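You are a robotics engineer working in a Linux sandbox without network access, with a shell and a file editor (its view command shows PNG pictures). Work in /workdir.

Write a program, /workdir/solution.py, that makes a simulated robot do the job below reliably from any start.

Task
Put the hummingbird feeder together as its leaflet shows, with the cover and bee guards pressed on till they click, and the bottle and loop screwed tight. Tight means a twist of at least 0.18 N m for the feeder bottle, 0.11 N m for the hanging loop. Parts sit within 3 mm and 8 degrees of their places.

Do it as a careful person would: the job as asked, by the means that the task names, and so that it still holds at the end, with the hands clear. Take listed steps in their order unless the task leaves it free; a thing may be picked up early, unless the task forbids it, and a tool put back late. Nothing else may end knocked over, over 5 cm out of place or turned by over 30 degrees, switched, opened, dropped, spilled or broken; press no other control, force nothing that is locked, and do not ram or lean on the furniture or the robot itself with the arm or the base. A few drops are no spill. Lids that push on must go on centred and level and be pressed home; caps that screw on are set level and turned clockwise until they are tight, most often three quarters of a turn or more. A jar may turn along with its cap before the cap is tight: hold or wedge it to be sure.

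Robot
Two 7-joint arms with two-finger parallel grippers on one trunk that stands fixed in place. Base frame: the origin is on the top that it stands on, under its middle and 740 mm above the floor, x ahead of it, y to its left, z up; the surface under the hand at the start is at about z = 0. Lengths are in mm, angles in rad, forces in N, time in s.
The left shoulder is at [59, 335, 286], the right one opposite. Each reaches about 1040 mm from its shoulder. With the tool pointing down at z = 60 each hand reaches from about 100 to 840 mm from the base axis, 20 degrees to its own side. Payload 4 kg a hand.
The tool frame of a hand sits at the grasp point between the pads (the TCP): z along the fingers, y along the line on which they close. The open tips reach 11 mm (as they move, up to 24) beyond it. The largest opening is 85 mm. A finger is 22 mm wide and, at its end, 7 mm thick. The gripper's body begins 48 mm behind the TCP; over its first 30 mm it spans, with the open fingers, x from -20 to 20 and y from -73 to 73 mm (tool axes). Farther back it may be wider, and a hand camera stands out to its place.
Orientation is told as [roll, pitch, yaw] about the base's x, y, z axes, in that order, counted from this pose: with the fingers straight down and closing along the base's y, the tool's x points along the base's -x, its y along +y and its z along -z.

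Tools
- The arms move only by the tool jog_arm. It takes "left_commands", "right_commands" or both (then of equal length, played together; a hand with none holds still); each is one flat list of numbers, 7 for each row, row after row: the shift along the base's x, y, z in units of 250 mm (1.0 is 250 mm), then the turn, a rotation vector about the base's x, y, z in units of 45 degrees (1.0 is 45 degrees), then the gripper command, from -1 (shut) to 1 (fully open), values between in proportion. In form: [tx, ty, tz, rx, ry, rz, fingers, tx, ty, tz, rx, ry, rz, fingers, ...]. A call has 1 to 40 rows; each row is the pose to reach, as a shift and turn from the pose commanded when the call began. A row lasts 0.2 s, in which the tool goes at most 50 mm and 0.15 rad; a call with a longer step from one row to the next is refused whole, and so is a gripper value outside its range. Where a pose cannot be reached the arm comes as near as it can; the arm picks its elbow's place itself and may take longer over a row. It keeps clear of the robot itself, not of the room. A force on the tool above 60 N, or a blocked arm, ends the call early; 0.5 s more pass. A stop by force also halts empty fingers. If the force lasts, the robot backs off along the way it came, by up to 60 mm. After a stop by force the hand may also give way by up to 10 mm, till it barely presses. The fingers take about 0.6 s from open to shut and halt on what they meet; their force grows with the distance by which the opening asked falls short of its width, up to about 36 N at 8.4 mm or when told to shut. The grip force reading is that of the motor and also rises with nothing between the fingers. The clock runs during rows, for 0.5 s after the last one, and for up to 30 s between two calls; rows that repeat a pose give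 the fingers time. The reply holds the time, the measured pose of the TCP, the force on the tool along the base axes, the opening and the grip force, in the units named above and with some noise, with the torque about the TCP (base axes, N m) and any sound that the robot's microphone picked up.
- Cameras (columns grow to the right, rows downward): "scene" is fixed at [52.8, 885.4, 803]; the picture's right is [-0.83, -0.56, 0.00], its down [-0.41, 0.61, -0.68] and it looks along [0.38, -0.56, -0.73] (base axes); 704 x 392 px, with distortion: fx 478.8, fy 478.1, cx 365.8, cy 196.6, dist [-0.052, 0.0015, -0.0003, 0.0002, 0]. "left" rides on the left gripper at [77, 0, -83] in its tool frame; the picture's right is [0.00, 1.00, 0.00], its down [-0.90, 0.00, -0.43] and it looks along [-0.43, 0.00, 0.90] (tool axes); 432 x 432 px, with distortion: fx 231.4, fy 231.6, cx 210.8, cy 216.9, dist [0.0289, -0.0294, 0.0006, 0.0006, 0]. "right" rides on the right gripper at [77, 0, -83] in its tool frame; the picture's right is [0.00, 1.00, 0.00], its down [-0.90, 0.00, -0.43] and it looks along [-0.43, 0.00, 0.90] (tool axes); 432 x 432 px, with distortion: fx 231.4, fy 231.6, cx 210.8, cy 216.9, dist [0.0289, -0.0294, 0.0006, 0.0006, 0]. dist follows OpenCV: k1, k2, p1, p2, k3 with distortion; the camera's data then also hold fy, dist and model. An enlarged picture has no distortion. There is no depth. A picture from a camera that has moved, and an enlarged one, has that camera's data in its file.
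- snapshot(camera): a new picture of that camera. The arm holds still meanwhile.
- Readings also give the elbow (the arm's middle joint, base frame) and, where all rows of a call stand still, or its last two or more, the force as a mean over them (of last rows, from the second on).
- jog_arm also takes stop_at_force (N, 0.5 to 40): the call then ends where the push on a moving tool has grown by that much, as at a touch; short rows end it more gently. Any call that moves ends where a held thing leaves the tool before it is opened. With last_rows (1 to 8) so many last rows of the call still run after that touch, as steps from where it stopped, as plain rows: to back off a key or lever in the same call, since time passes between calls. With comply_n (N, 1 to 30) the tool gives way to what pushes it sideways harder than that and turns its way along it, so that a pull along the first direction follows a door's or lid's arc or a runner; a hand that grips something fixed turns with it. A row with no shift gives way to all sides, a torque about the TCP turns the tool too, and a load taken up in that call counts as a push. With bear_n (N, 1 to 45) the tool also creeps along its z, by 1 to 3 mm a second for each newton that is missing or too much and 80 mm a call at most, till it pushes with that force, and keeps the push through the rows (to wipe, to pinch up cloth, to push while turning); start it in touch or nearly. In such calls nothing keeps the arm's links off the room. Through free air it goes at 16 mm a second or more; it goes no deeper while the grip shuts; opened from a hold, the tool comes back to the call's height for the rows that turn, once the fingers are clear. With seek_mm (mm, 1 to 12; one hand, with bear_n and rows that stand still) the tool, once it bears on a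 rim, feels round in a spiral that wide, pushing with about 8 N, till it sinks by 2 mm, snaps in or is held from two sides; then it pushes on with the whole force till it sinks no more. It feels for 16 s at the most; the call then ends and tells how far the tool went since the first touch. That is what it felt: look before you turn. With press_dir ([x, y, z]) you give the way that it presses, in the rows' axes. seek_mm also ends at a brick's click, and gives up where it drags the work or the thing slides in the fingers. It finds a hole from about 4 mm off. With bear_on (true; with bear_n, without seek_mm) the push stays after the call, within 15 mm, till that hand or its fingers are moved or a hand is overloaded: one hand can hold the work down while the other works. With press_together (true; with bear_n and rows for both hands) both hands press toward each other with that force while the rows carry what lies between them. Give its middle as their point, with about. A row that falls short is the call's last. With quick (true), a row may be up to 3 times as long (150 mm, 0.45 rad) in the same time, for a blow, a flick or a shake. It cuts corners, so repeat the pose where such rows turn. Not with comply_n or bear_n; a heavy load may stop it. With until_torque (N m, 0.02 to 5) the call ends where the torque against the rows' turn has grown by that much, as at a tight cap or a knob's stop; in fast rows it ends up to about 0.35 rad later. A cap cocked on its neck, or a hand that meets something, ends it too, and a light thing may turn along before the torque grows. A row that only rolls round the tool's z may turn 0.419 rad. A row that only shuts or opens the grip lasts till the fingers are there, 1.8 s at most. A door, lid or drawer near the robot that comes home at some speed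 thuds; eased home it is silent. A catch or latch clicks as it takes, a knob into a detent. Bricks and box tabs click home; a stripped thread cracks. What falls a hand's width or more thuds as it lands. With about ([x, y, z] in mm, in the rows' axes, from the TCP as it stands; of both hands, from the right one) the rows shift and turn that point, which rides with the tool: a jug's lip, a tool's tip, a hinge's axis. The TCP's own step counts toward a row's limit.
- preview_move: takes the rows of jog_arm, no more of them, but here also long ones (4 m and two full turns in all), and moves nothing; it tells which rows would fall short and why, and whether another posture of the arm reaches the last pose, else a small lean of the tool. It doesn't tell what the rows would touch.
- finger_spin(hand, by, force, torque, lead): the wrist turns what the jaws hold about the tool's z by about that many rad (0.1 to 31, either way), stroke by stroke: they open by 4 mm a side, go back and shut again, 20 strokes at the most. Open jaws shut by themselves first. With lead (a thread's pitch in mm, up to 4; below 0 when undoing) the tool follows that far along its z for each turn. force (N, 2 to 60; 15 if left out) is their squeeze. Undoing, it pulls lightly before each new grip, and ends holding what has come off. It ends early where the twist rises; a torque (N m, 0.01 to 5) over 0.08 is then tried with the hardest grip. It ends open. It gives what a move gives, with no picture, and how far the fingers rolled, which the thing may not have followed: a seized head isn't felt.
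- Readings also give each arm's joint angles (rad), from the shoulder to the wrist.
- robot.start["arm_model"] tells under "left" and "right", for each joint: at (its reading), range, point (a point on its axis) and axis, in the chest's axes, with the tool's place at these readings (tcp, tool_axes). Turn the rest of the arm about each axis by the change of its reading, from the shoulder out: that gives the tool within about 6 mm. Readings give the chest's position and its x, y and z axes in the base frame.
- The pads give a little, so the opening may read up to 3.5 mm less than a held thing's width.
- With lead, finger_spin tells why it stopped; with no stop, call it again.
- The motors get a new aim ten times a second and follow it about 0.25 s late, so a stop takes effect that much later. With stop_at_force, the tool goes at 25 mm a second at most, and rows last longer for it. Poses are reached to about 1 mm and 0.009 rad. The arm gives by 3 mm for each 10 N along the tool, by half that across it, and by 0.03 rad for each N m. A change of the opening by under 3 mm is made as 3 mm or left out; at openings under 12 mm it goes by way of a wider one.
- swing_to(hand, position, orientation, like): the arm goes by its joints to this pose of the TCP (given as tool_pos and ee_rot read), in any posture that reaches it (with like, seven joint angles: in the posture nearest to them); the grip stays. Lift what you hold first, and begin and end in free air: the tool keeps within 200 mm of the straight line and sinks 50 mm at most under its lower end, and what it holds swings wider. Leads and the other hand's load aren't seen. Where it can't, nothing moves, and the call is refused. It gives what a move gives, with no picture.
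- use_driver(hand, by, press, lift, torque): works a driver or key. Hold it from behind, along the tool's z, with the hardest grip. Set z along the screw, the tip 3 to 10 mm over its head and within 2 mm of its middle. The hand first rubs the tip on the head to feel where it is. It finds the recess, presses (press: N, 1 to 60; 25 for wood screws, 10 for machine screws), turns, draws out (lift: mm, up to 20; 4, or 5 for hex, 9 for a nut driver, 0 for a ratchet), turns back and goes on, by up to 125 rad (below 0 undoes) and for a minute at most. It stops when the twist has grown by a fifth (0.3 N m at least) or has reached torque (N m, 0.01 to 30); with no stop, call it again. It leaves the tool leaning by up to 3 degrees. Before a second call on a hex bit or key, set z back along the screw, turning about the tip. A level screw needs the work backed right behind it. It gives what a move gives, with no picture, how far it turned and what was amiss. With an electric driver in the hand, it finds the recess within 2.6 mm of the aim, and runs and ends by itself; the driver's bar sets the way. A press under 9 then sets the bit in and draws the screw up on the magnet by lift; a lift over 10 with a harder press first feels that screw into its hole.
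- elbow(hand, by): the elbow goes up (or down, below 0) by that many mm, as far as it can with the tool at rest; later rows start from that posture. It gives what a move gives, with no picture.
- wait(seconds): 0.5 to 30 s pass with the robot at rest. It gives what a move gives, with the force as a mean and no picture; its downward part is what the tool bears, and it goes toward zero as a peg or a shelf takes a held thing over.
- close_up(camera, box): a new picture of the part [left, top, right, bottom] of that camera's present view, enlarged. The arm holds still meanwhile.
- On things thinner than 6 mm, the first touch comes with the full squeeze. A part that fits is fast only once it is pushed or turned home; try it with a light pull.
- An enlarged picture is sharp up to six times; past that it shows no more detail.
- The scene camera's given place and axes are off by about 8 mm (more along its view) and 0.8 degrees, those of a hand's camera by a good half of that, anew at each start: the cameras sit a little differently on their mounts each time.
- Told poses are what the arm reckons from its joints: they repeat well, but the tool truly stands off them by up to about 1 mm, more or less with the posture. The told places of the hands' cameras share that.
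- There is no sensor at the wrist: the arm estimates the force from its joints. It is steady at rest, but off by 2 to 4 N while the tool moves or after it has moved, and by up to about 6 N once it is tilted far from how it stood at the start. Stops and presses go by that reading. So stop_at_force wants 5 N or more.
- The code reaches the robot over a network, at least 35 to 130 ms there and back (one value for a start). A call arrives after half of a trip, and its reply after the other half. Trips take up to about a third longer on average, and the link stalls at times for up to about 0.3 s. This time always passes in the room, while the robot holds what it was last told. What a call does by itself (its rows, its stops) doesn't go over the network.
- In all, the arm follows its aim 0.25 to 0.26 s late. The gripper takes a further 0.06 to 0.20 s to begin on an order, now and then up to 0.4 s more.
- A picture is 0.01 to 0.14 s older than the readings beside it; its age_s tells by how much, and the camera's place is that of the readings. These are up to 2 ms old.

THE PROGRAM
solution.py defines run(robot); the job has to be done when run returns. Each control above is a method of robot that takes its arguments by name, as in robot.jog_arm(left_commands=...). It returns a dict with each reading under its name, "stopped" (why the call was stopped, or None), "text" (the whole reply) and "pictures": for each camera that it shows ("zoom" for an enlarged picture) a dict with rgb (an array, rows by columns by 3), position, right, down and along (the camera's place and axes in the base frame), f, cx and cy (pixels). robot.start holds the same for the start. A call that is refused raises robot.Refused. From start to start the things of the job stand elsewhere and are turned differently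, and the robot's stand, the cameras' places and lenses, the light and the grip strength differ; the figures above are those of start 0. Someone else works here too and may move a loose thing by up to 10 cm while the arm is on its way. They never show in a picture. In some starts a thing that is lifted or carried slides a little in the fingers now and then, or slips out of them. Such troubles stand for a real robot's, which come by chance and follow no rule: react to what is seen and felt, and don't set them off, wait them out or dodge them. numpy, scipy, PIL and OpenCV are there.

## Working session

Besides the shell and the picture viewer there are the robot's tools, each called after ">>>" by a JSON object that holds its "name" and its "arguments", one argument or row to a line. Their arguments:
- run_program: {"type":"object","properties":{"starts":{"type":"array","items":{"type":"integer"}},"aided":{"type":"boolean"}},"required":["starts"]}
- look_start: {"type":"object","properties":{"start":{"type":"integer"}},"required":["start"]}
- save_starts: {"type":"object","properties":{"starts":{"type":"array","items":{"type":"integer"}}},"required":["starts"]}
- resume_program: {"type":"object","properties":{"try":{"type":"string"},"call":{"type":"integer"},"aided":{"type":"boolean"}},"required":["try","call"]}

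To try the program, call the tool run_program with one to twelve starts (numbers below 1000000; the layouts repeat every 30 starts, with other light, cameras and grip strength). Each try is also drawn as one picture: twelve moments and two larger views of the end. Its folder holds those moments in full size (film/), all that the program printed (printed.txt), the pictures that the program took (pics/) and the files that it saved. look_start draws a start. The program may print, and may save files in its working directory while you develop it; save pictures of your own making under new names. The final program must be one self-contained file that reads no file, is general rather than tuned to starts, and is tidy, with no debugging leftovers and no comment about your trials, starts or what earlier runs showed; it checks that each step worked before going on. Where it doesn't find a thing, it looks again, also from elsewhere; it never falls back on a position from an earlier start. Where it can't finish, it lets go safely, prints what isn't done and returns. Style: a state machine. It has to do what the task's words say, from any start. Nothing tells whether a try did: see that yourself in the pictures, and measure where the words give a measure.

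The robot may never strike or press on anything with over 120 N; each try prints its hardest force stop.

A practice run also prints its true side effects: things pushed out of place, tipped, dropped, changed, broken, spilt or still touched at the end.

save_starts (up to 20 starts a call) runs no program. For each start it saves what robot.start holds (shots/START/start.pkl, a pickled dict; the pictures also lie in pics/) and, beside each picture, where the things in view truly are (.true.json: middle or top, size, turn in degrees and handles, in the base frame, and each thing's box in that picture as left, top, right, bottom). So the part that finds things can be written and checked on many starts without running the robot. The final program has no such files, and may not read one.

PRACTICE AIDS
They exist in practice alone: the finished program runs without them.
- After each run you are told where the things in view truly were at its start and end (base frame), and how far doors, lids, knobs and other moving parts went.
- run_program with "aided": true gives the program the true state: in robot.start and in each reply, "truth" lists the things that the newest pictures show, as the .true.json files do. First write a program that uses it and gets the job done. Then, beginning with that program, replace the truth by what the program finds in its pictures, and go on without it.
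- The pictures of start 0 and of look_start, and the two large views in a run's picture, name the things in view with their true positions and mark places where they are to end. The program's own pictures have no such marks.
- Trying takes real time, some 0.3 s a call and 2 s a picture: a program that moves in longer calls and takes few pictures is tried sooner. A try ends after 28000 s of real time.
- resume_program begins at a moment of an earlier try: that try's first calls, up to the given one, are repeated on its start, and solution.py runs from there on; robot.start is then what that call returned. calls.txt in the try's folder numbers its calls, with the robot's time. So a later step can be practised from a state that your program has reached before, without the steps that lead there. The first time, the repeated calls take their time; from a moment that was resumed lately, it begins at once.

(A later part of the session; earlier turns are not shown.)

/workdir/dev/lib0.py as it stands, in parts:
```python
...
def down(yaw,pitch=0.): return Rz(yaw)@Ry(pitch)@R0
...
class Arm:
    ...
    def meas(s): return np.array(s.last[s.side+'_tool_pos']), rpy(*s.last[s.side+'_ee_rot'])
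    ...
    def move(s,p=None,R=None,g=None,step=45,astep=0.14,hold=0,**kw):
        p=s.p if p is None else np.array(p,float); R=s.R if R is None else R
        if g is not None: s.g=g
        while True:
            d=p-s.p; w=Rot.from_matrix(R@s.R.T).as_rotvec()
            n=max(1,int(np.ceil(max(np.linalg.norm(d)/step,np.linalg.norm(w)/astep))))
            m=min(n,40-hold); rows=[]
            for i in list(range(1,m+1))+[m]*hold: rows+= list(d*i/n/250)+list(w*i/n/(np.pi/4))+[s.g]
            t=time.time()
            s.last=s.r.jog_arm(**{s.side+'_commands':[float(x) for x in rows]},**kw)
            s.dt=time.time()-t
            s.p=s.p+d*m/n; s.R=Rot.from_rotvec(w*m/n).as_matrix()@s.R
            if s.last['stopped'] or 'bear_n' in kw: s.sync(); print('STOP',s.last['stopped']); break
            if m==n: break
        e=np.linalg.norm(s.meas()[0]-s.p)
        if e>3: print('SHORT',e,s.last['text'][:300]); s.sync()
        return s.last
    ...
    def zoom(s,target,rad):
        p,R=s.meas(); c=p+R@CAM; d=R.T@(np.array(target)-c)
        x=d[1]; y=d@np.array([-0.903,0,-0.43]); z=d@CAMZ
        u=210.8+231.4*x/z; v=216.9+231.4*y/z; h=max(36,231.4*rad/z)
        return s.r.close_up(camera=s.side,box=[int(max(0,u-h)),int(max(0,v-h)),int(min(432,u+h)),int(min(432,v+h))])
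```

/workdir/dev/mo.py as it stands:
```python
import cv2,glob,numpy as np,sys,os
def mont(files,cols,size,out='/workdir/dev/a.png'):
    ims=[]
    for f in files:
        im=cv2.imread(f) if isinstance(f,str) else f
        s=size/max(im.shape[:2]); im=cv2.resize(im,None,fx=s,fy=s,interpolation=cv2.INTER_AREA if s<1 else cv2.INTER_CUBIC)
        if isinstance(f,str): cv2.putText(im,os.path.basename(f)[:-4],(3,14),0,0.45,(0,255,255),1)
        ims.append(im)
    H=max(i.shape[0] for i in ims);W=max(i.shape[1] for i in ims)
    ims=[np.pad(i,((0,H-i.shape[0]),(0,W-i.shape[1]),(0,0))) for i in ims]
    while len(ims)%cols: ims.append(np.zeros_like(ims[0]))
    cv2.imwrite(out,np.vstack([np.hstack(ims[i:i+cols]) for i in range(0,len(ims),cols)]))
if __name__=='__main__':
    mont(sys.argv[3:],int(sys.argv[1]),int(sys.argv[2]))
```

View /workdir/dev/a.png

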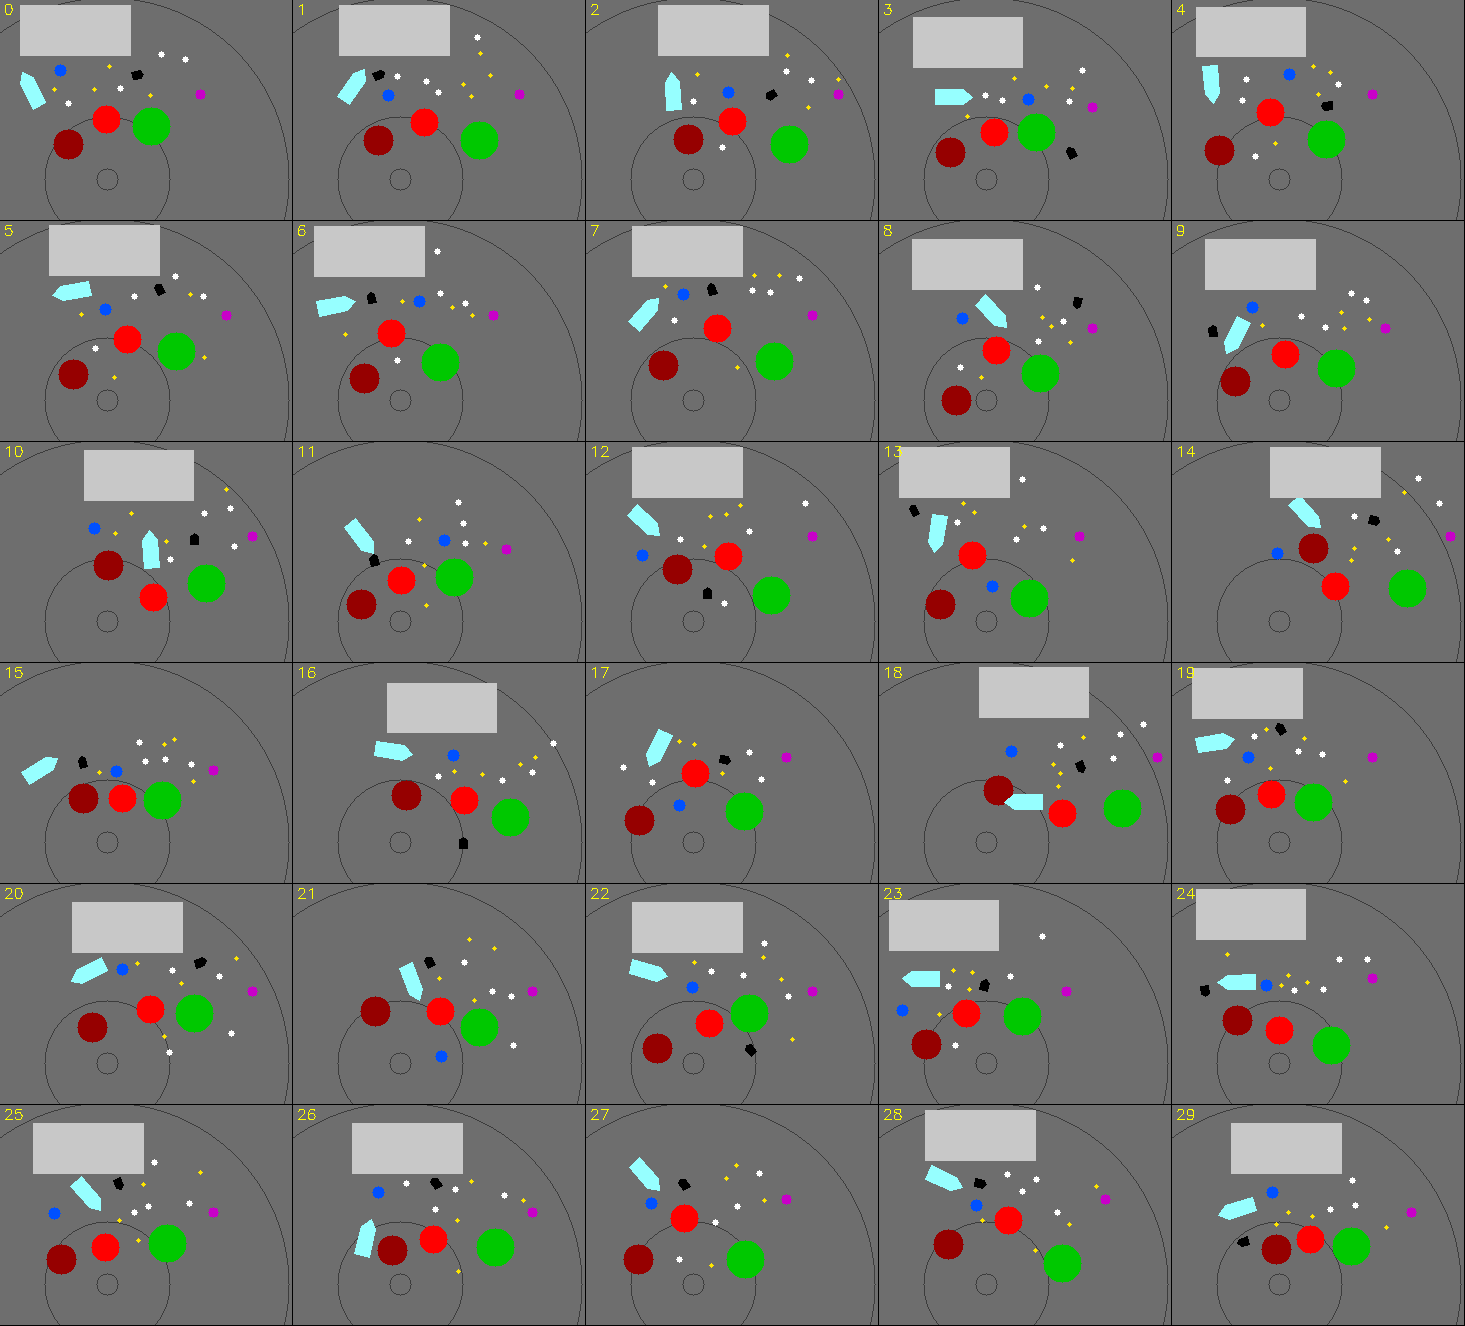

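```bash
cd /workdir; cat dev/lib0.py > solution.py; cat >> solution.py <<'E'
def run(robot):
    T={}
    for t in robot.start['truth']: T.setdefault(t['name'],[]).append(t)
    L=Arm(robot,'left'); log=[]
    def J(tag): r=L.last; print(tag,r['left_tool_pos'],r['left_ee_rot'],r['left_joint angles'],r['left_force'],r['left_moment'],r['left_finger_gap'])
    def shot(tag,r): log.append((tag,{k:v for k,v in r.items() if k!='text'},{k:v for k,v in L.last.items() if k!='text'}))
    L.move([400,620,200],down(0)); J('a')
    shot('hand0',robot.close_up(camera='scene',box=[60,0,400,330]))
    L.move(R=down(-1.57+0.3)); J('b')
    shot('hand1',robot.close_up(camera='scene',box=[60,0,400,330]))
    L.move(g=-1,hold=3); J('b')
    shot('hand2',robot.close_up(camera='scene',box=[60,0,400,330]))
    L.move(g=1,hold=3)
    print(robot.preview_move(left_commands=[-1,-1,0,0,0,0,1]))
    print(robot.preview_move(left_commands=[-.1,-.1,0,0,0,0,1]))
    print(sorted(t['centre'] for t in T['bee guard']))
    c=min((t['centre'] for t in T['bee guard']),key=lambda c:abs(np.hypot(c[0]-59,c[1]-335)-400)); c=np.array(c[:2]+[14.]); print(c)
    L.move([c[0],c[1],200])
    for yaw in (-1,-2.2,-3.4,-4.6,-5.8):
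        for off,h in (([0,0],50),([50,30],90),([30,-40],170)):
            R=down(yaw); p=c+[0,0,h]-R@np.array(off+[0.])
            L.move(p,R,hold=1); J('cal %.1f %s'%(yaw,p.round(1)))
            shot('cal',L.zoom(c,10))
    L.move(R=down(-4)); L.move(R=down(-2))
    L.move([330,480,100]);L.move([330,480,45],hold=1); J('pre')
    for d in (0.2,0.2,0.2,-0.2,-0.2,-0.2,0.5,-0.5):
        L.move(L.p+[d,0,d]); J('small %s'%L.p.round(2))
    L.last=robot.wait(seconds=1); J('wait')
    for g in (-1,-0.6,-0.3,0,0.4):
        L.move([330,480,35],g=g,hold=4); J('g')
        r=L.move([330,480,10],step=2,stop_at_force=6); J('touch')
    print(r['text'])
    L.move([330,480,100])
    pickle.dump(log,open('log.pkl','wb'))
E
```

```text
(no output)
```

>>> {"name": "run_program", "arguments": {
  "starts": [27],
  "aided": true
}}

```text
start 27: the program ran to its end; ended at 62 s after 64 calls; force stops 0; side effects: none; picture: runs/005_start27/film.png
truly, at the start (base frame, mm): feeder basin middle [315.0, 372.0, 12.0], turned -110.0 degrees; perch ring middle [156.0, 137.0, 12.0], turned 77.0 degrees; feeder flower middle [155.0, 391.0, 5.0], turned 5.0 degrees; feeder flower middle [300.0, 251.0, 5.0], turned 5.0 degrees; feeder flower middle [486.0, 81.0, 5.0], turned -150.0 degrees; feeder flower middle [360.0, 167.0, 5.0], turned 60.0 degrees; ant moat middle [370.0, 500.0, 11.0], turned -171.0 degrees; feeder cover middle [155.0, 550.0, 17.0], turned -55.0 degrees; bee guard middle [466.0, 209.0, 7.0], turned 20.0 degrees; bee guard middle [383.0, 64.0, 7.0], turned 157.0 degrees; bee guard middle [519.0, 171.0, 7.0], turned 159.0 degrees; bee guard middle [132.0, 266.0, 7.0], turned 115.0 degrees; feeder bottle middle [475.0, 515.0, 28.0],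 turned -138.0 degrees; hanging loop middle [446.0, 374.0, 10.0], turned 125.0 degrees; sealing ring middle [385.0, -20.0, 5.0], turned -90.0 degrees; medium fountain tier middle [410.0, -120.0, 14.0], turned -90.0 degrees
truly, at the end (base frame, mm): feeder basin middle [315.0, 372.0, 12.0], turned -110.0 degrees; perch ring middle [156.0, 137.0, 12.0], turned 77.0 degrees; feeder flower middle [155.0, 391.0, 5.0], turned 5.0 degrees; feeder flower middle [300.0, 251.0, 5.0], turned 5.0 degrees; feeder flower middle [486.0, 81.0, 5.0], turned -150.0 degrees; feeder flower middle [360.0, 167.0, 5.0], turned 60.0 degrees; ant moat middle [370.0, 500.0, 11.0], turned -171.0 degrees; feeder cover middle [155.0, 550.0, 17.0], turned -55.0 degrees; bee guard middle [466.0, 209.0, 7.0], turned 20.0 degrees; bee guard middle [383.0, 64.0, 7.0], turned 157.0 degrees; bee guard middle [519.0, 171.0, 7.0], turned 159.0 degrees; bee guard middle [132.0, 266.0, 7.0], turned 115.0 degrees; feeder bottle middle [475.0, 515.0, 28.0], turned -138.0 degrees; hanging loop middle [446.0, 374.0, 10.0], turned 125.0 degrees; feeder leaflet middle [634.0, 460.0, 133.0], turned -90.0 degrees; sealing ring middle [385.0, -20.0, 5.0], turned -90.0 degrees
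nded pose now lies on the row's line, as far along as the tool got
touch [329.3, 480.7, 27.7] [0.37, -0.016, -2.662] [-1.639, 1.264, -1.353, 2.203, 1.175, 0.932, -0.86] [-1.3, -0.1, 0.9] [-0.02, -0.07, 0.19] 16.7
g [330.1, 479.4, 35.1] [0.37, -0.016, -2.662] [-1.639, 1.25, -1.368, 2.203, 1.152, 0.937, -0.859] [-1.2, -0.6, -1.3] [0.05, -0.11, 0.13] 30.1
STOP stopped in row 6 (left hand): the force on the tool changed by as much as was asked; the commanded pose now lies on the row's line, as far along as the tool got
touch [330.3, 479.6, 29.6] [0.368, -0.016, -2.663] [-1.634, 1.255, -1.351, 2.204, 1.168, 0.925, -0.862] [-1.3, -2.1, 1.3] [0.27, -0.14, 0.25] 30.1
g [330.3, 479.5, 34.4] [0.37, -0.016, -2.662] [-1.637, 1.246, -1.363, 2.203, 1.15, 0.932, -0.855] [-0.8, -0.4, -0.4] [0.21, 0.15, 0.26] 42.8
STOP stopped in row 5 (left hand): the force on the tool changed by as much as was asked; the commanded pose now lies on the row's line, as far along as the tool got
touch [329.9, 479.7, 30.4] [0.368, -0.016, -2.663] [-1.634, 1.25, -1.349, 2.204, 1.161, 0.923, -0.857] [-0.9, -0.9, 0.9] [0.16, 0.1, 0.2] 42.8
g [330.0, 479.7, 35.1] [0.368, -0.016, -2.662] [-1.637, 1.241, -1.36, 2.203, 1.147, 0.929, -0.852] [0.5, -0.5, -0.8] [0.2, 0.15, 0.04] 60.1
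STOP stopped in row 5 (left hand): the force on the tool changed by as much as was asked; the commanded pose now lies on the row's line, as far along as the tool got
touch [329.7, 480.0, 30.6] [0.366, -0.016, -2.664] [-1.634, 1.244, -1.346, 2.203, 1.159, 0.918, -0.855] [-1.6, -0.1, 1.5] [0.1, -0.07, 0.23] 59.5
t: 60.7
left_tool_pos: [329.7, 480.0, 30.6]
left_ee_rot: [0.366, -0.016, -2.664]
left_force: [-1.6, -0.1, 1.5]
left_moment: [0.1, -0.07, 0.23]
left_finger_gap: 59.5
left_gripper_force: 0.1
left_joint angles: [-1.634, 1.244, -1.346, 2.203, 1.159, 0.918, -0.855]
left_elbow: [24.9, 725.1, 426.1]
right_tool_pos: [317.9, 210.4, 233.0]
right_ee_rot: [0.239, -0.103, 0.117]
right_force: [-1.9, -0.7, -0.6]
right_moment: [0.05, -0.25, 0.03]
right_finger_gap: 85.2
right_gripper_force: 0.0
right_joint angles: [1.075, 0.567, -0.04, 1.358, -0.031, 0.962, 2.18]
right_elbow: [171.9, -134.0, 641.2]
left joints allow a turn about the tool's z of: [4.189, -4.538]
chest position: [-0.1, -0.1, 286.0]
chest axes: [[1.0, 0.0, 0.0], [0.0, 1.0, 0.0], [0.0, 0.0, 1.0]]
stops so far: 3
stopped in row 5 (left hand): the force on the tool changed by as much as was asked; the commanded pose now lies on the row's line, as far along as the tool got
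```

```bash
cd /workdir; D=$(ls -d runs/* | tail -1); ls $D; head -c 7500 $D/printed.txt; python3 dev/mo.py 3 600 $(ls $D/pics/*zoom.png | head -6)
```

```text
calls.txt
film
film.png
log.pkl
pics
printed.txt
solution.py
a [400.2, 620.4, 199.6] [-0.002, 0.0, 0.0] [-0.365, 0.456, 0.503, 1.681, -0.246, 1.068, -2.199] [-1.4, -1.1, -1.0] [0.22, -0.25, 0.3] 85.2
b [400.1, 620.3, 200.0] [-0.001, 0.0, -1.272] [-0.559, 0.433, 0.216, 1.674, -0.101, 1.047, -1.063] [-0.4, -1.2, -1.1] [0.16, -0.08, 0.15] 85.2
b [400.5, 620.1, 200.1] [-0.001, 0.002, -1.272] [-0.557, 0.433, 0.216, 1.674, -0.103, 1.047, -1.065] [-0.8, -1.4, -1.2] [0.2, -0.14, 0.17] 0.0
{'stopped': None, 'text': "left hand would fall short: row 1 (row 1: the arm would meet the robot's body; short by 30.0 mm and 0.0 rad; no clear posture reaches the last pose from here)", 'left hand would fall short': "row 1 (row 1: the arm would meet the robot's body; short by 30.0 mm and 0.0 rad; no clear posture reaches the last pose from here)", 'truth': [{'name': 'feeder basin', 'centre': [315.0, 372.0, 12.0], 'size': [110.0, 110.0, 24.0], 'yaw': -110.0, 'tilt': 0, 'foot_top_z': [0.0, 24.0]}, {'name': 'perch ring', 'centre': [156.0, 137.0, 12.0], 'size': [149.0, 149.0, 24.0], 'yaw': 77.0, 'tilt': 0, 'foot_top_z': [0.0, 24.0]}, {'name': 'feeder flower', 'centre': [155.0, 391.0, 5.0], 'size': [30.0, 30.0, 10.0], 'yaw': 5.0, 'tilt': 0, 'foot_top_z': [0.0, 10.0]}, {'name': 'feeder flower', 'centre': [300.0, 251.0, 5.0], 'size': [30.0, 30.0, 10.0], 'yaw': 5.0, 'tilt': 0, 'foot_top_z': [0.0, 10.0]}, {'name': 'feeder flower', 'centre': [486.0, 81.0, 5.0], 'size': [30.0, 30.0, 10.0], 'yaw': -150.0, 'tilt': 0, 'foot_top_z': [0.0, 10.0]}, {'name': 'feeder flower', 'centre': [360.0, 167.0, 5.0], 'size': [30.0, 30.0, 10.0], 'yaw': 60.0, 'tilt':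 0, 'foot_top_z': [0.0, 10.0]}, {'name': 'ant moat', 'centre': [370.0, 500.0, 11.0], 'size': [51.0, 54.0, 22.0], 'yaw': -171.0, 'tilt': 0, 'foot_top_z': [0.0, 22.0]}, {'name': 'feeder cover', 'centre': [155.0, 550.0, 17.0], 'size': [118.0, 118.0, 33.0], 'yaw': -55.0, 'tilt': 0, 'foot_top_z': [0.0, 33.0]}, {'name': 'bee guard', 'centre': [466.0, 209.0, 7.0], 'size': [15.0, 15.0, 14.0], 'yaw': 20.0, 'tilt': 0, 'foot_top_z': [0.0, 14.0]}, {'name': 'bee guard', 'centre': [383.0, 64.0, 7.0], 'size': [15.0, 15.0, 14.0], 'yaw': 157.0, 'tilt': 0, 'foot_top_z': [0.0, 14.0]}, {'name': 'bee guard', 'centre': [519.0, 171.0, 7.0], 'size': [15.0, 15.0, 14.0], 'yaw': 159.0, 'tilt': 0, 'foot_top_z': [0.0, 14.0]}, {'name': 'bee guard', 'centre': [132.0, 266.0, 7.0], 'size': [15.0, 15.0, 14.0], 'yaw': 115.0, 'tilt': 0, 'foot_top_z': [0.0, 14.0]}, {'name': 'feeder bottle', 'centre': [475.0, 515.0, 28.0], 'size': [56.0, 56.0, 145.0], 'yaw': -138.0, 'tilt': 90, 'foot_top_z': [0.0, 56.0]}, {'name': 'hanging loop', 'centre': [446.0, 374.0, 10.0], 'size': [30.0, 20.0, 43.0], 'yaw': 125.0, 'tilt': 90, 'foot_top_z': [0.0, 20.0]}, {'name': 'sealing ring', 'centre': [385.0, -20.0, 5.0], 'size': [42.0, 44.0, 10.0], 'yaw': -90.0, 'tilt': 0, 'foot_top_z': [0.0, 10.0]}, {'name': 'medium fountain tier', 'centre': [410.0, -120.0, 14.0], 'size': [86.0, 86.0, 27.0], 'yaw': -90.0, 'tilt': 0, 'foot_top_z': [0.0, 27.0]}], 'pictures': {}}
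{'stopped': None, 'text': 'every row is in reach', 'every row is in reach': '', 'truth': [{'name': 'feeder basin', 'centre': [315.0, 372.0, 12.0], 'size': [110.0, 110.0, 24.0], 'yaw': -110.0, 'tilt': 0, 'foot_top_z': [0.0, 24.0]}, {'name': 'perch ring', 'centre': [156.0, 137.0, 12.0], 'size': [149.0, 149.0, 24.0], 'yaw': 77.0, 'tilt': 0, 'foot_top_z': [0.0, 24.0]}, {'name': 'feeder flower', 'centre': [155.0, 391.0, 5.0], 'size': [30.0, 30.0, 10.0], 'yaw': 5.0, 'tilt': 0, 'foot_top_z': [0.0, 10.0]}, {'name': 'feeder flower', 'centre': [300.0, 251.0, 5.0], 'size': [30.0, 30.0, 10.0], 'yaw': 5.0, 'tilt': 0, 'foot_top_z': [0.0, 10.0]}, {'name': 'feeder flower', 'centre': [486.0, 81.0, 5.0], 'size': [30.0, 30.0, 10.0], 'yaw': -150.0, 'tilt': 0, 'foot_top_z': [0.0, 10.0]}, {'name': 'feeder flower', 'centre': [360.0, 167.0, 5.0], 'size': [30.0, 30.0, 10.0], 'yaw': 60.0, 'tilt': 0, 'foot_top_z': [0.0, 10.0]}, {'name': 'ant moat', 'centre': [370.0, 500.0, 11.0], 'size': [51.0, 54.0, 22.0], 'yaw': -171.0, 'tilt': 0, 'foot_top_z': [0.0, 22.0]}, {'name': 'feeder cover', 'centre': [155.0, 550.0, 17.0], 'size': [118.0, 118.0, 33.0], 'yaw': -55.0, 'tilt': 0, 'foot_top_z': [0.0, 33.0]}, {'name': 'bee guard', 'centre': [466.0, 209.0, 7.0], 'size': [15.0, 15.0, 14.0], 'yaw': 20.0, 'tilt': 0, 'foot_top_z': [0.0, 14.0]}, {'name': 'bee guard', 'centre': [383.0, 64.0, 7.0], 'size': [15.0, 15.0, 14.0], 'yaw': 157.0, 'tilt': 0, 'foot_top_z': [0.0, 14.0]}, {'name': 'bee guard', 'centre': [519.0, 171.0, 7.0], 'size': [15.0, 15.0, 14.0], 'yaw': 159.0, 'tilt': 0, 'foot_top_z': [0.0, 14.0]}, {'name': 'bee guard', 'centre': [132.0, 266.0, 7.0], 'size': [15.0, 15.0, 14.0], 'yaw': 115.0, 'tilt': 0, 'foot_top_z': [0.0, 14.0]}, {'name': 'feeder bottle', 'centre': [475.0, 515.0, 28.0], 'size': [56.0, 56.0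, 145.0], 'yaw': -138.0, 'tilt': 90, 'foot_top_z': [0.0, 56.0]}, {'name': 'hanging loop', 'centre': [446.0, 374.0, 10.0], 'size': [30.0, 20.0, 43.0], 'yaw': 125.0, 'tilt': 90, 'foot_top_z': [0.0, 20.0]}, {'name': 'sealing ring', 'centre': [385.0, -20.0, 5.0], 'size': [42.0, 44.0, 10.0], 'yaw': -90.0, 'tilt': 0, 'foot_top_z': [0.0, 10.0]}, {'name': 'medium fountain tier', 'centre': [410.0, -120.0, 14.0], 'size': [86.0, 86.0, 27.0], 'yaw': -90.0, 'tilt': 0, 'foot_top_z': [0.0, 27.0]}], 'pictures': {}}
[[132.0, 266.0, 7.0], [383.0, 64.0, 7.0], [466.0, 209.0, 7.0], [519.0, 171.0, 7.0]]
[383.  64.  14.]
SHORT 91.00252743742891 t: 11.0
left_tool_pos: [387.3, 154.9, 200.4]
left_ee_rot: [-0.014, -0.007, -1.264]
left_force: [2.8, 7.6, 0.1]
left_moment: [-0.85, 0.48, 0.18]
left_finger_gap: 85.2
left_gripper_force: 0.1
left_joint angles: [0.386, 0.283, -0.112, 1.902, 0.021, 0.963, -2.382]
left_elbow: [170.1, 290.7, 690.0]
left 
SHORT 163.6860409442418 t: 11.7
left_tool_pos: [387.0, 154.4, 200.4]
left_ee_rot: [-0.017, -0.014, -1.266]
left_force: [2.5, 6.8, 0.3]
left_moment: [-0.76, 0.34, 0.32]
left_finger_gap: 85.2
left_gripper_force: 0.0
left_joint angles: [0.38, 0.281, -0.113, 1.904, 0.012, 0.96, -2.374]
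left_elbow: [170.1, 292.1, 690.0]
left ha
cal -1.0 [383.  64.  64.] [387.0, 154.4, 200.4] [-0.017, -0.014, -1.266] [0.38, 0.281, -0.113, 1.904, 0.012, 0.96, -2.374] [2.5, 6.8, 0.3] [-0.76, 0.34, 0.32] 85.2
SHORT 177.2674237520781 t: 12.5
left_tool_pos: [387.0, 154.4, 200.5]
left_ee_rot: [-0.017, -0.014, -1.266]
left_force: [2.4, 6.6, -0.1]
left_moment: [-0.74, 0.34, 0.32]
left_finger_gap: 85.2
left_gripper_force: 0.1
left_joint angles: [0.38, 0.281, -0.113, 1.904, 0.012, 0.96, -2.374]
left_elbow: [170.1, 292.1, 690.0]
left h
cal -1.0 [384.8   5.7 104. ] [387.0, 154.4, 200.5] [-0.017, -0.014, -1.266] [0.38, 0.281, -0.113, 1.904, 0.012, 0.96, -2.374] [2.4, 6.6, -0.1] [-0.74, 0.34, 0.32] 85.2
SHORT 105.91571685549205 t: 13.4
left_tool_pos: [387.0, 154.4, 200.5]
left_ee_rot: [-0.017, -0.014, -1.266]
left_force: [2.4, 6.7, 0.0]
left_moment: [-0.76, 0.34, 0.32]
left_finger_gap: 85.2
left_gripper_force: 0.0
left_joint angles: [0.38, 0.281, -0.113, 1.904, 0.012, 0.96, -2.374]
left_elbow: [170.1, 292.1, 690.0]
left ha
cal -1.0 [432.9  60.4 184. ] [387.0, 154.4, 200.5] [-0.017, -0.014, -1.266] [0.38, 0.281, -0.113, 1.904, 0.012, 0.96, -2.374] [2.4, 6.7, 0.0] [-0.76, 0.34, 0.32] 85.2
SHORT 163.7693805325037 t: 14.2
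left_tool_pos: [387.0, 154.4, 200.5]
left_ee_rot: [-0.017, -0.014, -1.266]
left_force: [2.5, 6.6, -0.1]
left_moment: [-0.74, 0.35, 0.32]
left_finger_gap: 85.2
left_gripper_force: 0.1
left_joint angles: [0.38, 0.281, -0.113, 1.904, 0.012, 0.96, -2.374]
left_e
```

View /workdir/dev/a.png

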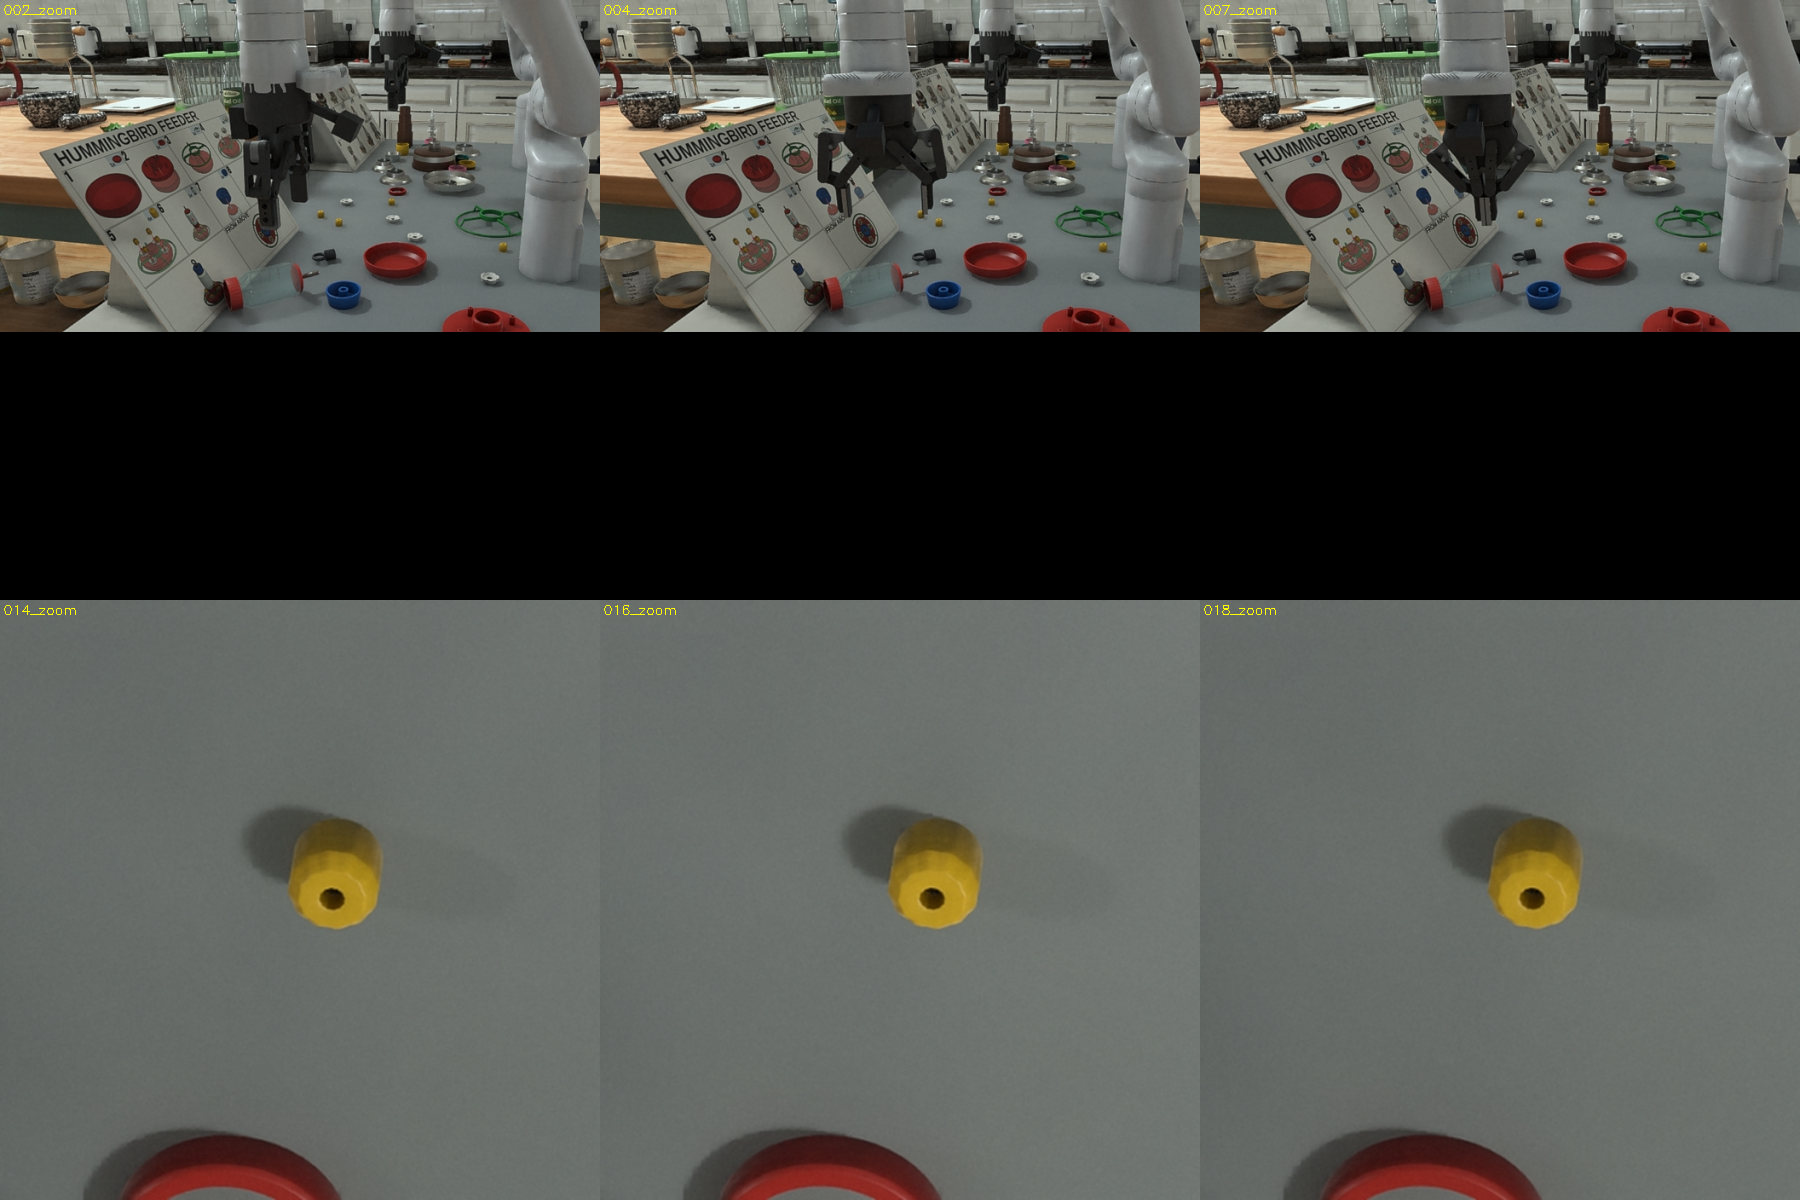

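```bash
cd /workdir; cat dev/lib0.py | sed "s/s.last\['text'\]\[:300\]/s.last['text'][-200:]/" > solution.py; cat >> solution.py <<'E'
def run(robot):
    T={}
    for t in robot.start['truth']: T.setdefault(t['name'],[]).append(t)
    L=Arm(robot,'left'); Rr=Arm(robot,'right'); log=[]
    Rr.move([376,0,420]); Rr.move([450,-350,420],down(-0.8)); Rr.move([250,-650,420],down(-1.6)); print(Rr.last['right_joint angles'],Rr.last['right_elbow'])
    def J(tag): r=L.last; print(tag,r['left_tool_pos'],r['left_ee_rot'],r['left_joint angles'],r['left_force'],r['left_moment'][2],r['left_finger_gap'])
    def shot(tag,r): log.append((tag,r['pictures'],{k:v for k,v in L.last.items() if k!='text'}))
    S=robot.start['pictures']['scene']
    def sz():
        d=L.p+[0,0,110]-S['position']; u=S['cx']+S['f']*(d@S['right'])/(d@S['along']); v=S['cy']+S['f']*(d@S['down'])/(d@S['along'])
        shot('hand',robot.close_up(camera='scene',box=[int(u-100),int(max(0,v-100)),int(u+100),int(v+100)]))
    L.move([400,620,160],down(0.4)); J('a'); sz()
    L.move(R=down(-1.57+0.4)); J('b'); sz()
    L.move(g=-.3,hold=3); J('b'); sz()
    L.move(g=1,hold=3)
    c=np.array([466,209,14.])
    L.move([c[0],c[1],200])
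    for yaw in (-1,-2.2,-3.4,-4.6,-5.8):
        for off,h in (([0,0],50),([50,30],90),([30,-40],170)):
            R=down(yaw); p=c+[0,0,h]-R@np.array(off+[0.])
            L.move(p,R,hold=1); 
            if h==50: J('cal %.1f'%yaw)
            print((L.meas()[0]-p).round(1),end=' ')
            shot('cal',L.zoom(c,10))
    L.move(R=down(-4)); 
    for pit in (0.4,-0.2):
        L.move(c+[0,0,90],down(-4,pit)); J('tilt'); shot('cal',L.zoom(c,10))
    L.move(R=down(-2))
    L.move([400,290,100]);L.move([400,290,45],hold=1); J('pre')
    for d in (0.2,0.2,0.2,-0.2,-0.2,-0.2,0.5,-0.5):
        L.move(L.p+[d,0,d]); print('small %s'%L.p.round(2),L.last['left_tool_pos'])
    L.last=robot.wait(seconds=1); J('wait')
    for g in (-1,-0.6,-0.3,0,0.4):
        L.move([400,290,35],g=g,hold=4); J('g')
        r=L.move([400,290,10],step=2,stop_at_force=6); J('touch')
    L.move([400,290,100])
    rows=[]
    for a in np.arange(1,30)*0.13: rows+=[0,0,0]+list(Rot.from_rotvec([0,0,-a]).as_rotvec()/(np.pi/4))+[1]
    print(robot.preview_move(left_commands=rows)['text'])
    L.last=robot.jog_arm(left_commands=rows); J('wrap')
    pickle.dump(log,open('log.pkl','wb'))
E
```

```text
(no output)
```

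>>> {"name": "run_program", "arguments": {
  "starts": [27],
  "aided": true
}}

```text
start 27: the program ran to its end; ended at 91 s after 71 calls; force stops 0; side effects: none; picture: runs/006_start27/film.png
truly, at the start (base frame, mm): feeder basin middle [315.0, 372.0, 12.0], turned -110.0 degrees; perch ring middle [156.0, 137.0, 12.0], turned 77.0 degrees; feeder flower middle [155.0, 391.0, 5.0], turned 5.0 degrees; feeder flower middle [300.0, 251.0, 5.0], turned 5.0 degrees; feeder flower middle [486.0, 81.0, 5.0], turned -150.0 degrees; feeder flower middle [360.0, 167.0, 5.0], turned 60.0 degrees; ant moat middle [370.0, 500.0, 11.0], turned -171.0 degrees; feeder cover middle [155.0, 550.0, 17.0], turned -55.0 degrees; bee guard middle [466.0, 209.0, 7.0], turned 20.0 degrees; bee guard middle [383.0, 64.0, 7.0], turned 157.0 degrees; bee guard middle [519.0, 171.0, 7.0], turned 159.0 degrees; bee guard middle [132.0, 266.0, 7.0], turned 115.0 degrees; feeder bottle middle [475.0, 515.0, 28.0], turned -138.0 degrees; hanging loop middle [446.0, 374.0, 10.0], turned 125.0 degrees; sealing ring middle [385.0, -20.0, 5.0], turned -90.0 degrees; medium fountain tier middle [410.0, -120.0, 14.0], turned -90.0 degrees
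truly, at the end (base frame, mm): feeder basin middle [315.0, 372.0, 12.0], turned -110.0 degrees; perch ring middle [156.0, 137.0, 12.0], turned 77.0 degrees; feeder flower middle [155.0, 391.0, 5.0], turned 5.0 degrees; feeder flower middle [300.0, 251.0, 5.0], turned 5.0 degrees; feeder flower middle [486.0, 81.0, 5.0], turned -150.0 degrees; feeder flower middle [360.0, 167.0, 5.0], turned 60.0 degrees; ant moat middle [370.0, 500.0, 11.0], turned -171.0 degrees; feeder cover middle [155.0, 550.0, 17.0], turned -55.0 degrees; bee guard middle [466.0, 209.0, 7.0], turned 20.0 degrees; bee guard middle [383.0, 64.0, 7.0], turned 157.0 degrees; bee guard middle [519.0, 171.0, 7.0], turned 159.0 degrees; bee guard middle [132.0, 266.0, 7.0], turned 115.0 degrees; feeder bottle middle [475.0, 515.0, 28.0], turned -138.0 degrees; hanging loop middle [446.0, 374.0, 10.0], turned 125.0 degrees; feeder leaflet middle [634.0, 460.0, 133.0], turned -90.0 degrees; sealing ring middle [385.0, -20.0, 5.0], turned -90.0 degrees
[399.4, 289.9, 44.9]
small [400.5 290.   45.5] [400.8, 290.1, 45.6]
small [400. 290.  45.] [399.6, 290.0, 44.8]
wait [399.8, 289.9, 45.0] [-0.002, -0.002, -2.0] [-0.075, 0.572, -0.255, 2.183, 0.335, 0.424, -1.588] [-0.6, -1.2, 0.3] 0.09 85.2
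g [400.0, 289.7, 35.3] [-0.002, -0.004, -2.0] [-0.063, 0.597, -0.236, 2.189, 0.344, 0.393, -1.595] [-2.8, -0.7, 0.3] 0.11 0.0
STOP stopped in row 8 (left hand): the force on the tool changed by as much as was asked; the commanded pose now lies on the row's line, as far along as the tool got
touch [399.5, 289.5, 24.0] [-0.002, -0.002, -2.0] [-0.044, 0.625, -0.211, 2.196, 0.356, 0.354, -1.606] [-2.0, -0.5, 2.2] 0.25 0.0
g [400.1, 290.9, 34.6] [-0.002, -0.004, -2.0] [-0.063, 0.599, -0.232, 2.189, 0.34, 0.391, -1.588] [-1.3, 0.9, 0.8] -0.05 16.7
STOP stopped in row 7 (left hand): the force on the tool changed by as much as was asked; the commanded pose now lies on the row's line, as far along as the tool got
touch [400.2, 290.7, 24.5] [-0.002, -0.002, -2.0] [-0.045, 0.625, -0.209, 2.194, 0.351, 0.356, -1.597] [-2.2, 0.2, 0.7] 0.17 16.7
g [400.1, 289.9, 34.8] [-0.002, -0.004, -2.0] [-0.056, 0.599, -0.229, 2.187, 0.335, 0.391, -1.587] [-2.5, 0.5, 0.0] 0.08 30.1
STOP stopped in row 8 (left hand): the force on the tool changed by as much as was asked; the commanded pose now lies on the row's line, as far along as the tool got
touch [400.3, 289.9, 23.5] [-0.002, -0.002, -2.0] [-0.038, 0.627, -0.204, 2.194, 0.346, 0.354, -1.595] [-2.2, -0.5, 1.2] 0.15 30.1
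g [400.0, 289.9, 35.0] [-0.002, -0.002, -2.0] [-0.054, 0.597, -0.225, 2.189, 0.33, 0.391, -1.581] [-2.7, -0.9, -1.2] 0.06 42.8
STOP stopped in row 8 (left hand): the force on the tool changed by as much as was asked; the commanded pose now lies on the row's line, as far along as the tool got
touch [400.2, 289.3, 22.3] [-0.002, -0.002, -2.0] [-0.033, 0.628, -0.197, 2.196, 0.34, 0.347, -1.59] [-2.5, -0.6, 2.2] 0.23 42.8
g [400.0, 290.3, 34.6] [-0.002, -0.002, -2.0] [-0.051, 0.597, -0.22, 2.189, 0.325, 0.387, -1.574] [-1.9, -0.3, 0.3] 0.06 60.1
STOP stopped in row 11 (left hand): the force on the tool changed by as much as was asked; the commanded pose now lies on the row's line, as far along as the tool got
touch [400.3, 290.6, 19.0] [-0.002, -0.002, -2.0] [-0.028, 0.637, -0.187, 2.197, 0.337, 0.335, -1.585] [-2.3, -1.3, 2.2] 0.13 60.1
every row is in reach
wrap [399.8, 289.9, 100.1] [0.0, -0.002, 0.51] [-0.7, 0.846, -1.29, 2.119, 1.007, 1.023, 1.482] [-0.5, 0.6, 0.3] 0.04 84.9
```

```bash
cd /workdir; D=$(ls -d runs/* | tail -1); head -c 4500 $D/printed.txt; python3 -c "
import cv2,glob,numpy as np,pickle
log=pickle.load(open('$D/log.pkl','rb'))
ims=[]
for tag,P,r in log[:3]:
    z=P['zoom']; im=np.ascontiguousarray(z['rgb'][:,:,::-1]); im=cv2.convertScaleAbs(im,alpha=1.8); im=cv2.resize(im,None,fx=2,fy=2,interpolation=cv2.INTER_CUBIC)
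    p=np.array(r['left_tool_pos']); e=np.array([np.cos(.4),np.sin(.4),0])
    def pr(X):
        d=X-z['position']; return (int(2*(z['cx']+z['f']*(d@z['right'])/(d@z['along']))),int(2*(z['cy']+z['f']*(d@z['down'])/(d@z['along']))))
    for a in range(-100,101,25): cv2.line(im,pr(p+a*e+[0,0,-25]),pr(p+a*e+[0,0,225]),(0,255,0) if a else (0,0,255),1)
    for h in range(-25,226,25): cv2.line(im,pr(p-100*e+[0,0,h]),pr(p+100*e+[0,0,h]),(0,255,0) if h else (0,0,255),1)
    ims.append(im[:,400:1000])
cv2.imwrite('dev/a.png',np.hstack(ims))"
```

```text
[-0.342, 0.166, 0.873, 1.365, -0.133, 1.67, 2.731] [128.0, -361.8, 700.1]
a [399.4, 620.2, 159.7] [0.0, -0.001, 0.4] [-0.328, 0.518, 0.562, 1.751, -0.326, 0.965, -2.524] [-0.7, -0.3, 0.7] 0.17 85.2
b [400.1, 620.5, 160.4] [-0.002, 0.0, -1.176] [-0.606, 0.483, 0.148, 1.733, -0.084, 0.932, -1.176] [-2.3, -0.2, 0.0] 0.09 85.2
b [400.2, 620.4, 160.1] [-0.002, 0.0, -1.171] [-0.606, 0.485, 0.15, 1.733, -0.086, 0.932, -1.18] [-2.0, 0.1, 0.0] 0.19 30.1
cal -1.0 [466.0, 209.2, 64.7] [0.002, -0.003, -1.002] [0.312, 0.609, 0.04, 1.918, -0.04, 0.613, -2.388] [-1.2, -1.7, 0.9] 0.24 85.2
[0.  0.2 0.7] [-0.4  0.2  0.3] [-0.4  0.6  0.7] cal -2.2 [466.2, 209.3, 64.4] [-0.003, -0.003, -2.203] [0.119, 0.632, -0.239, 1.901, 0.232, 0.639, -1.438] [-2.9, 0.3, -0.9] 0.22 85.2
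[0.2 0.3 0.4] [-0.1 -0.   0.1] [ 0.1 -0.3  0.4] cal -3.4 [466.0, 209.1, 64.2] [0.0, -0.004, 2.882] [-0.054, 0.682, -0.501, 1.895, 0.492, 0.693, -0.482] [-0.4, -0.5, -0.6] 0.28 85.2
[0.  0.1 0.2] [-0.  -0.1 -0.2] [-0.1  0.   0.3] cal -4.6 [466.4, 208.5, 64.0] [0.005, -0.004, 1.681] [-0.237, 0.794, -0.815, 1.885, 0.782, 0.826, 0.463] [-2.6, 0.3, 0.7] 0.16 85.2
[ 0.4 -0.5  0. ] [0.2 0.9 0.4] [-0.6 -0.3 -0.1] cal -5.8 [465.6, 208.7, 63.7] [0.003, 0.0, 0.485] [-0.361, 0.935, -1.08, 1.887, 1.011, 0.998, 1.464] [-2.3, -0.5, 0.8] 0.17 85.2
[-0.4 -0.3 -0.3] [-0.5  0.2  0.4] [0.1 0.5 0.3] tilt [466.2, 209.1, 103.9] [0.0, 0.4, 2.279] [-0.571, 0.653, -0.929, 2.182, 0.929, 0.319, -0.161] [-1.8, -1.9, 0.5] 0.31 85.2
tilt [465.3, 209.1, 104.5] [0.002, -0.199, 2.283] [-0.134, 0.801, -0.819, 1.681, 0.67, 1.169, -0.072] [-1.2, 0.3, -0.4] -0.02 85.2
pre [399.9, 290.0, 45.1] [-0.002, -0.002, -2.0] [-0.077, 0.572, -0.255, 2.183, 0.337, 0.424, -1.588] [-0.9, -0.3, 1.1] 0.1 85.2
small [400.2 290.   45.2] [399.7, 289.9, 44.9]
small [400.4 290.   45.4] [400.9, 290.0, 44.9]
small [400.6 290.   45.6] [400.8, 289.9, 46.0]
small [400.4 290.   45.4] [400.7, 289.9, 45.9]
small [400.2 290.   45.2] [400.7, 289.9, 45.9]
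small [400. 290.  45.] [399.4, 289.9, 44.9]
small [400.5 290.   45.5] [400.8, 290.1, 45.6]
small [400. 290.  45.] [399.6, 290.0, 44.8]
wait [399.8, 289.9, 45.0] [-0.002, -0.002, -2.0] [-0.075, 0.572, -0.255, 2.183, 0.335, 0.424, -1.588] [-0.6, -1.2, 0.3] 0.09 85.2
g [400.0, 289.7, 35.3] [-0.002, -0.004, -2.0] [-0.063, 0.597, -0.236, 2.189, 0.344, 0.393, -1.595] [-2.8, -0.7, 0.3] 0.11 0.0
STOP stopped in row 8 (left hand): the force on the tool changed by as much as was asked; the commanded pose now lies on the row's line, as far along as the tool got
touch [399.5, 289.5, 24.0] [-0.002, -0.002, -2.0] [-0.044, 0.625, -0.211, 2.196, 0.356, 0.354, -1.606] [-2.0, -0.5, 2.2] 0.25 0.0
g [400.1, 290.9, 34.6] [-0.002, -0.004, -2.0] [-0.063, 0.599, -0.232, 2.189, 0.34, 0.391, -1.588] [-1.3, 0.9, 0.8] -0.05 16.7
STOP stopped in row 7 (left hand): the force on the tool changed by as much as was asked; the commanded pose now lies on the row's line, as far along as the tool got
touch [400.2, 290.7, 24.5] [-0.002, -0.002, -2.0] [-0.045, 0.625, -0.209, 2.194, 0.351, 0.356, -1.597] [-2.2, 0.2, 0.7] 0.17 16.7
g [400.1, 289.9, 34.8] [-0.002, -0.004, -2.0] [-0.056, 0.599, -0.229, 2.187, 0.335, 0.391, -1.587] [-2.5, 0.5, 0.0] 0.08 30.1
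STOP stopped in row 8 (left hand): the force on the tool changed by as much as was asked; the commanded pose now lies on the row's line, as far along as the tool got
touch [400.3, 289.9, 23.5] [-0.002, -0.002, -2.0] [-0.038, 0.627, -0.204, 2.194, 0.346, 0.354, -1.595] [-2.2, -0.5, 1.2] 0.15 30.1
g [400.0, 289.9, 35.0] [-0.002, -0.002, -2.0] [-0.054, 0.597, -0.225, 2.189, 0.33, 0.391, -1.581] [-2.7, -0.9, -1.2] 0.06 42.8
STOP stopped in row 8 (left hand): the force on the tool changed by as much as was asked; the commanded pose now lies on the row's line, as far along as the tool got
touch [400.2, 289.3, 22.3] [-0.002, -0.002, -2.0] [-0.033, 0.628, -0.197, 2.196, 0.34, 0.347, -1.59] [-2.5, -0.6, 2.2] 0.23 42.8
g [400.0, 290.3, 34.6] [-0.002, -0.002, -2.0] [-0.051, 0.597, -0.22, 2.189, 0.325, 0.387, -1.574] [-1.9, -0.3, 0.3] 0.06 60.1
STOP stopped in row 11 (left hand): the force on the tool changed by as much as was asked; the commanded pose now lies on the row's line, as far along as the tool got
touch [400.3, 290.6, 19.0] [-0.002, -0.002, -2.0] [-0.028, 0.637, -0.187, 2.197, 0.337, 0.335, -1.585] [-2.3, -1.3, 2.2] 0.13 60.1
every row is in reach
wrap [399.8, 289.9, 100.1] [0.0, -0.002, 0.51] [-0.7, 0.846, -1.29, 2.119, 1.007, 1.023, 1.482] [-0.5, 0.6, 0.3] 0.04 84.9
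```

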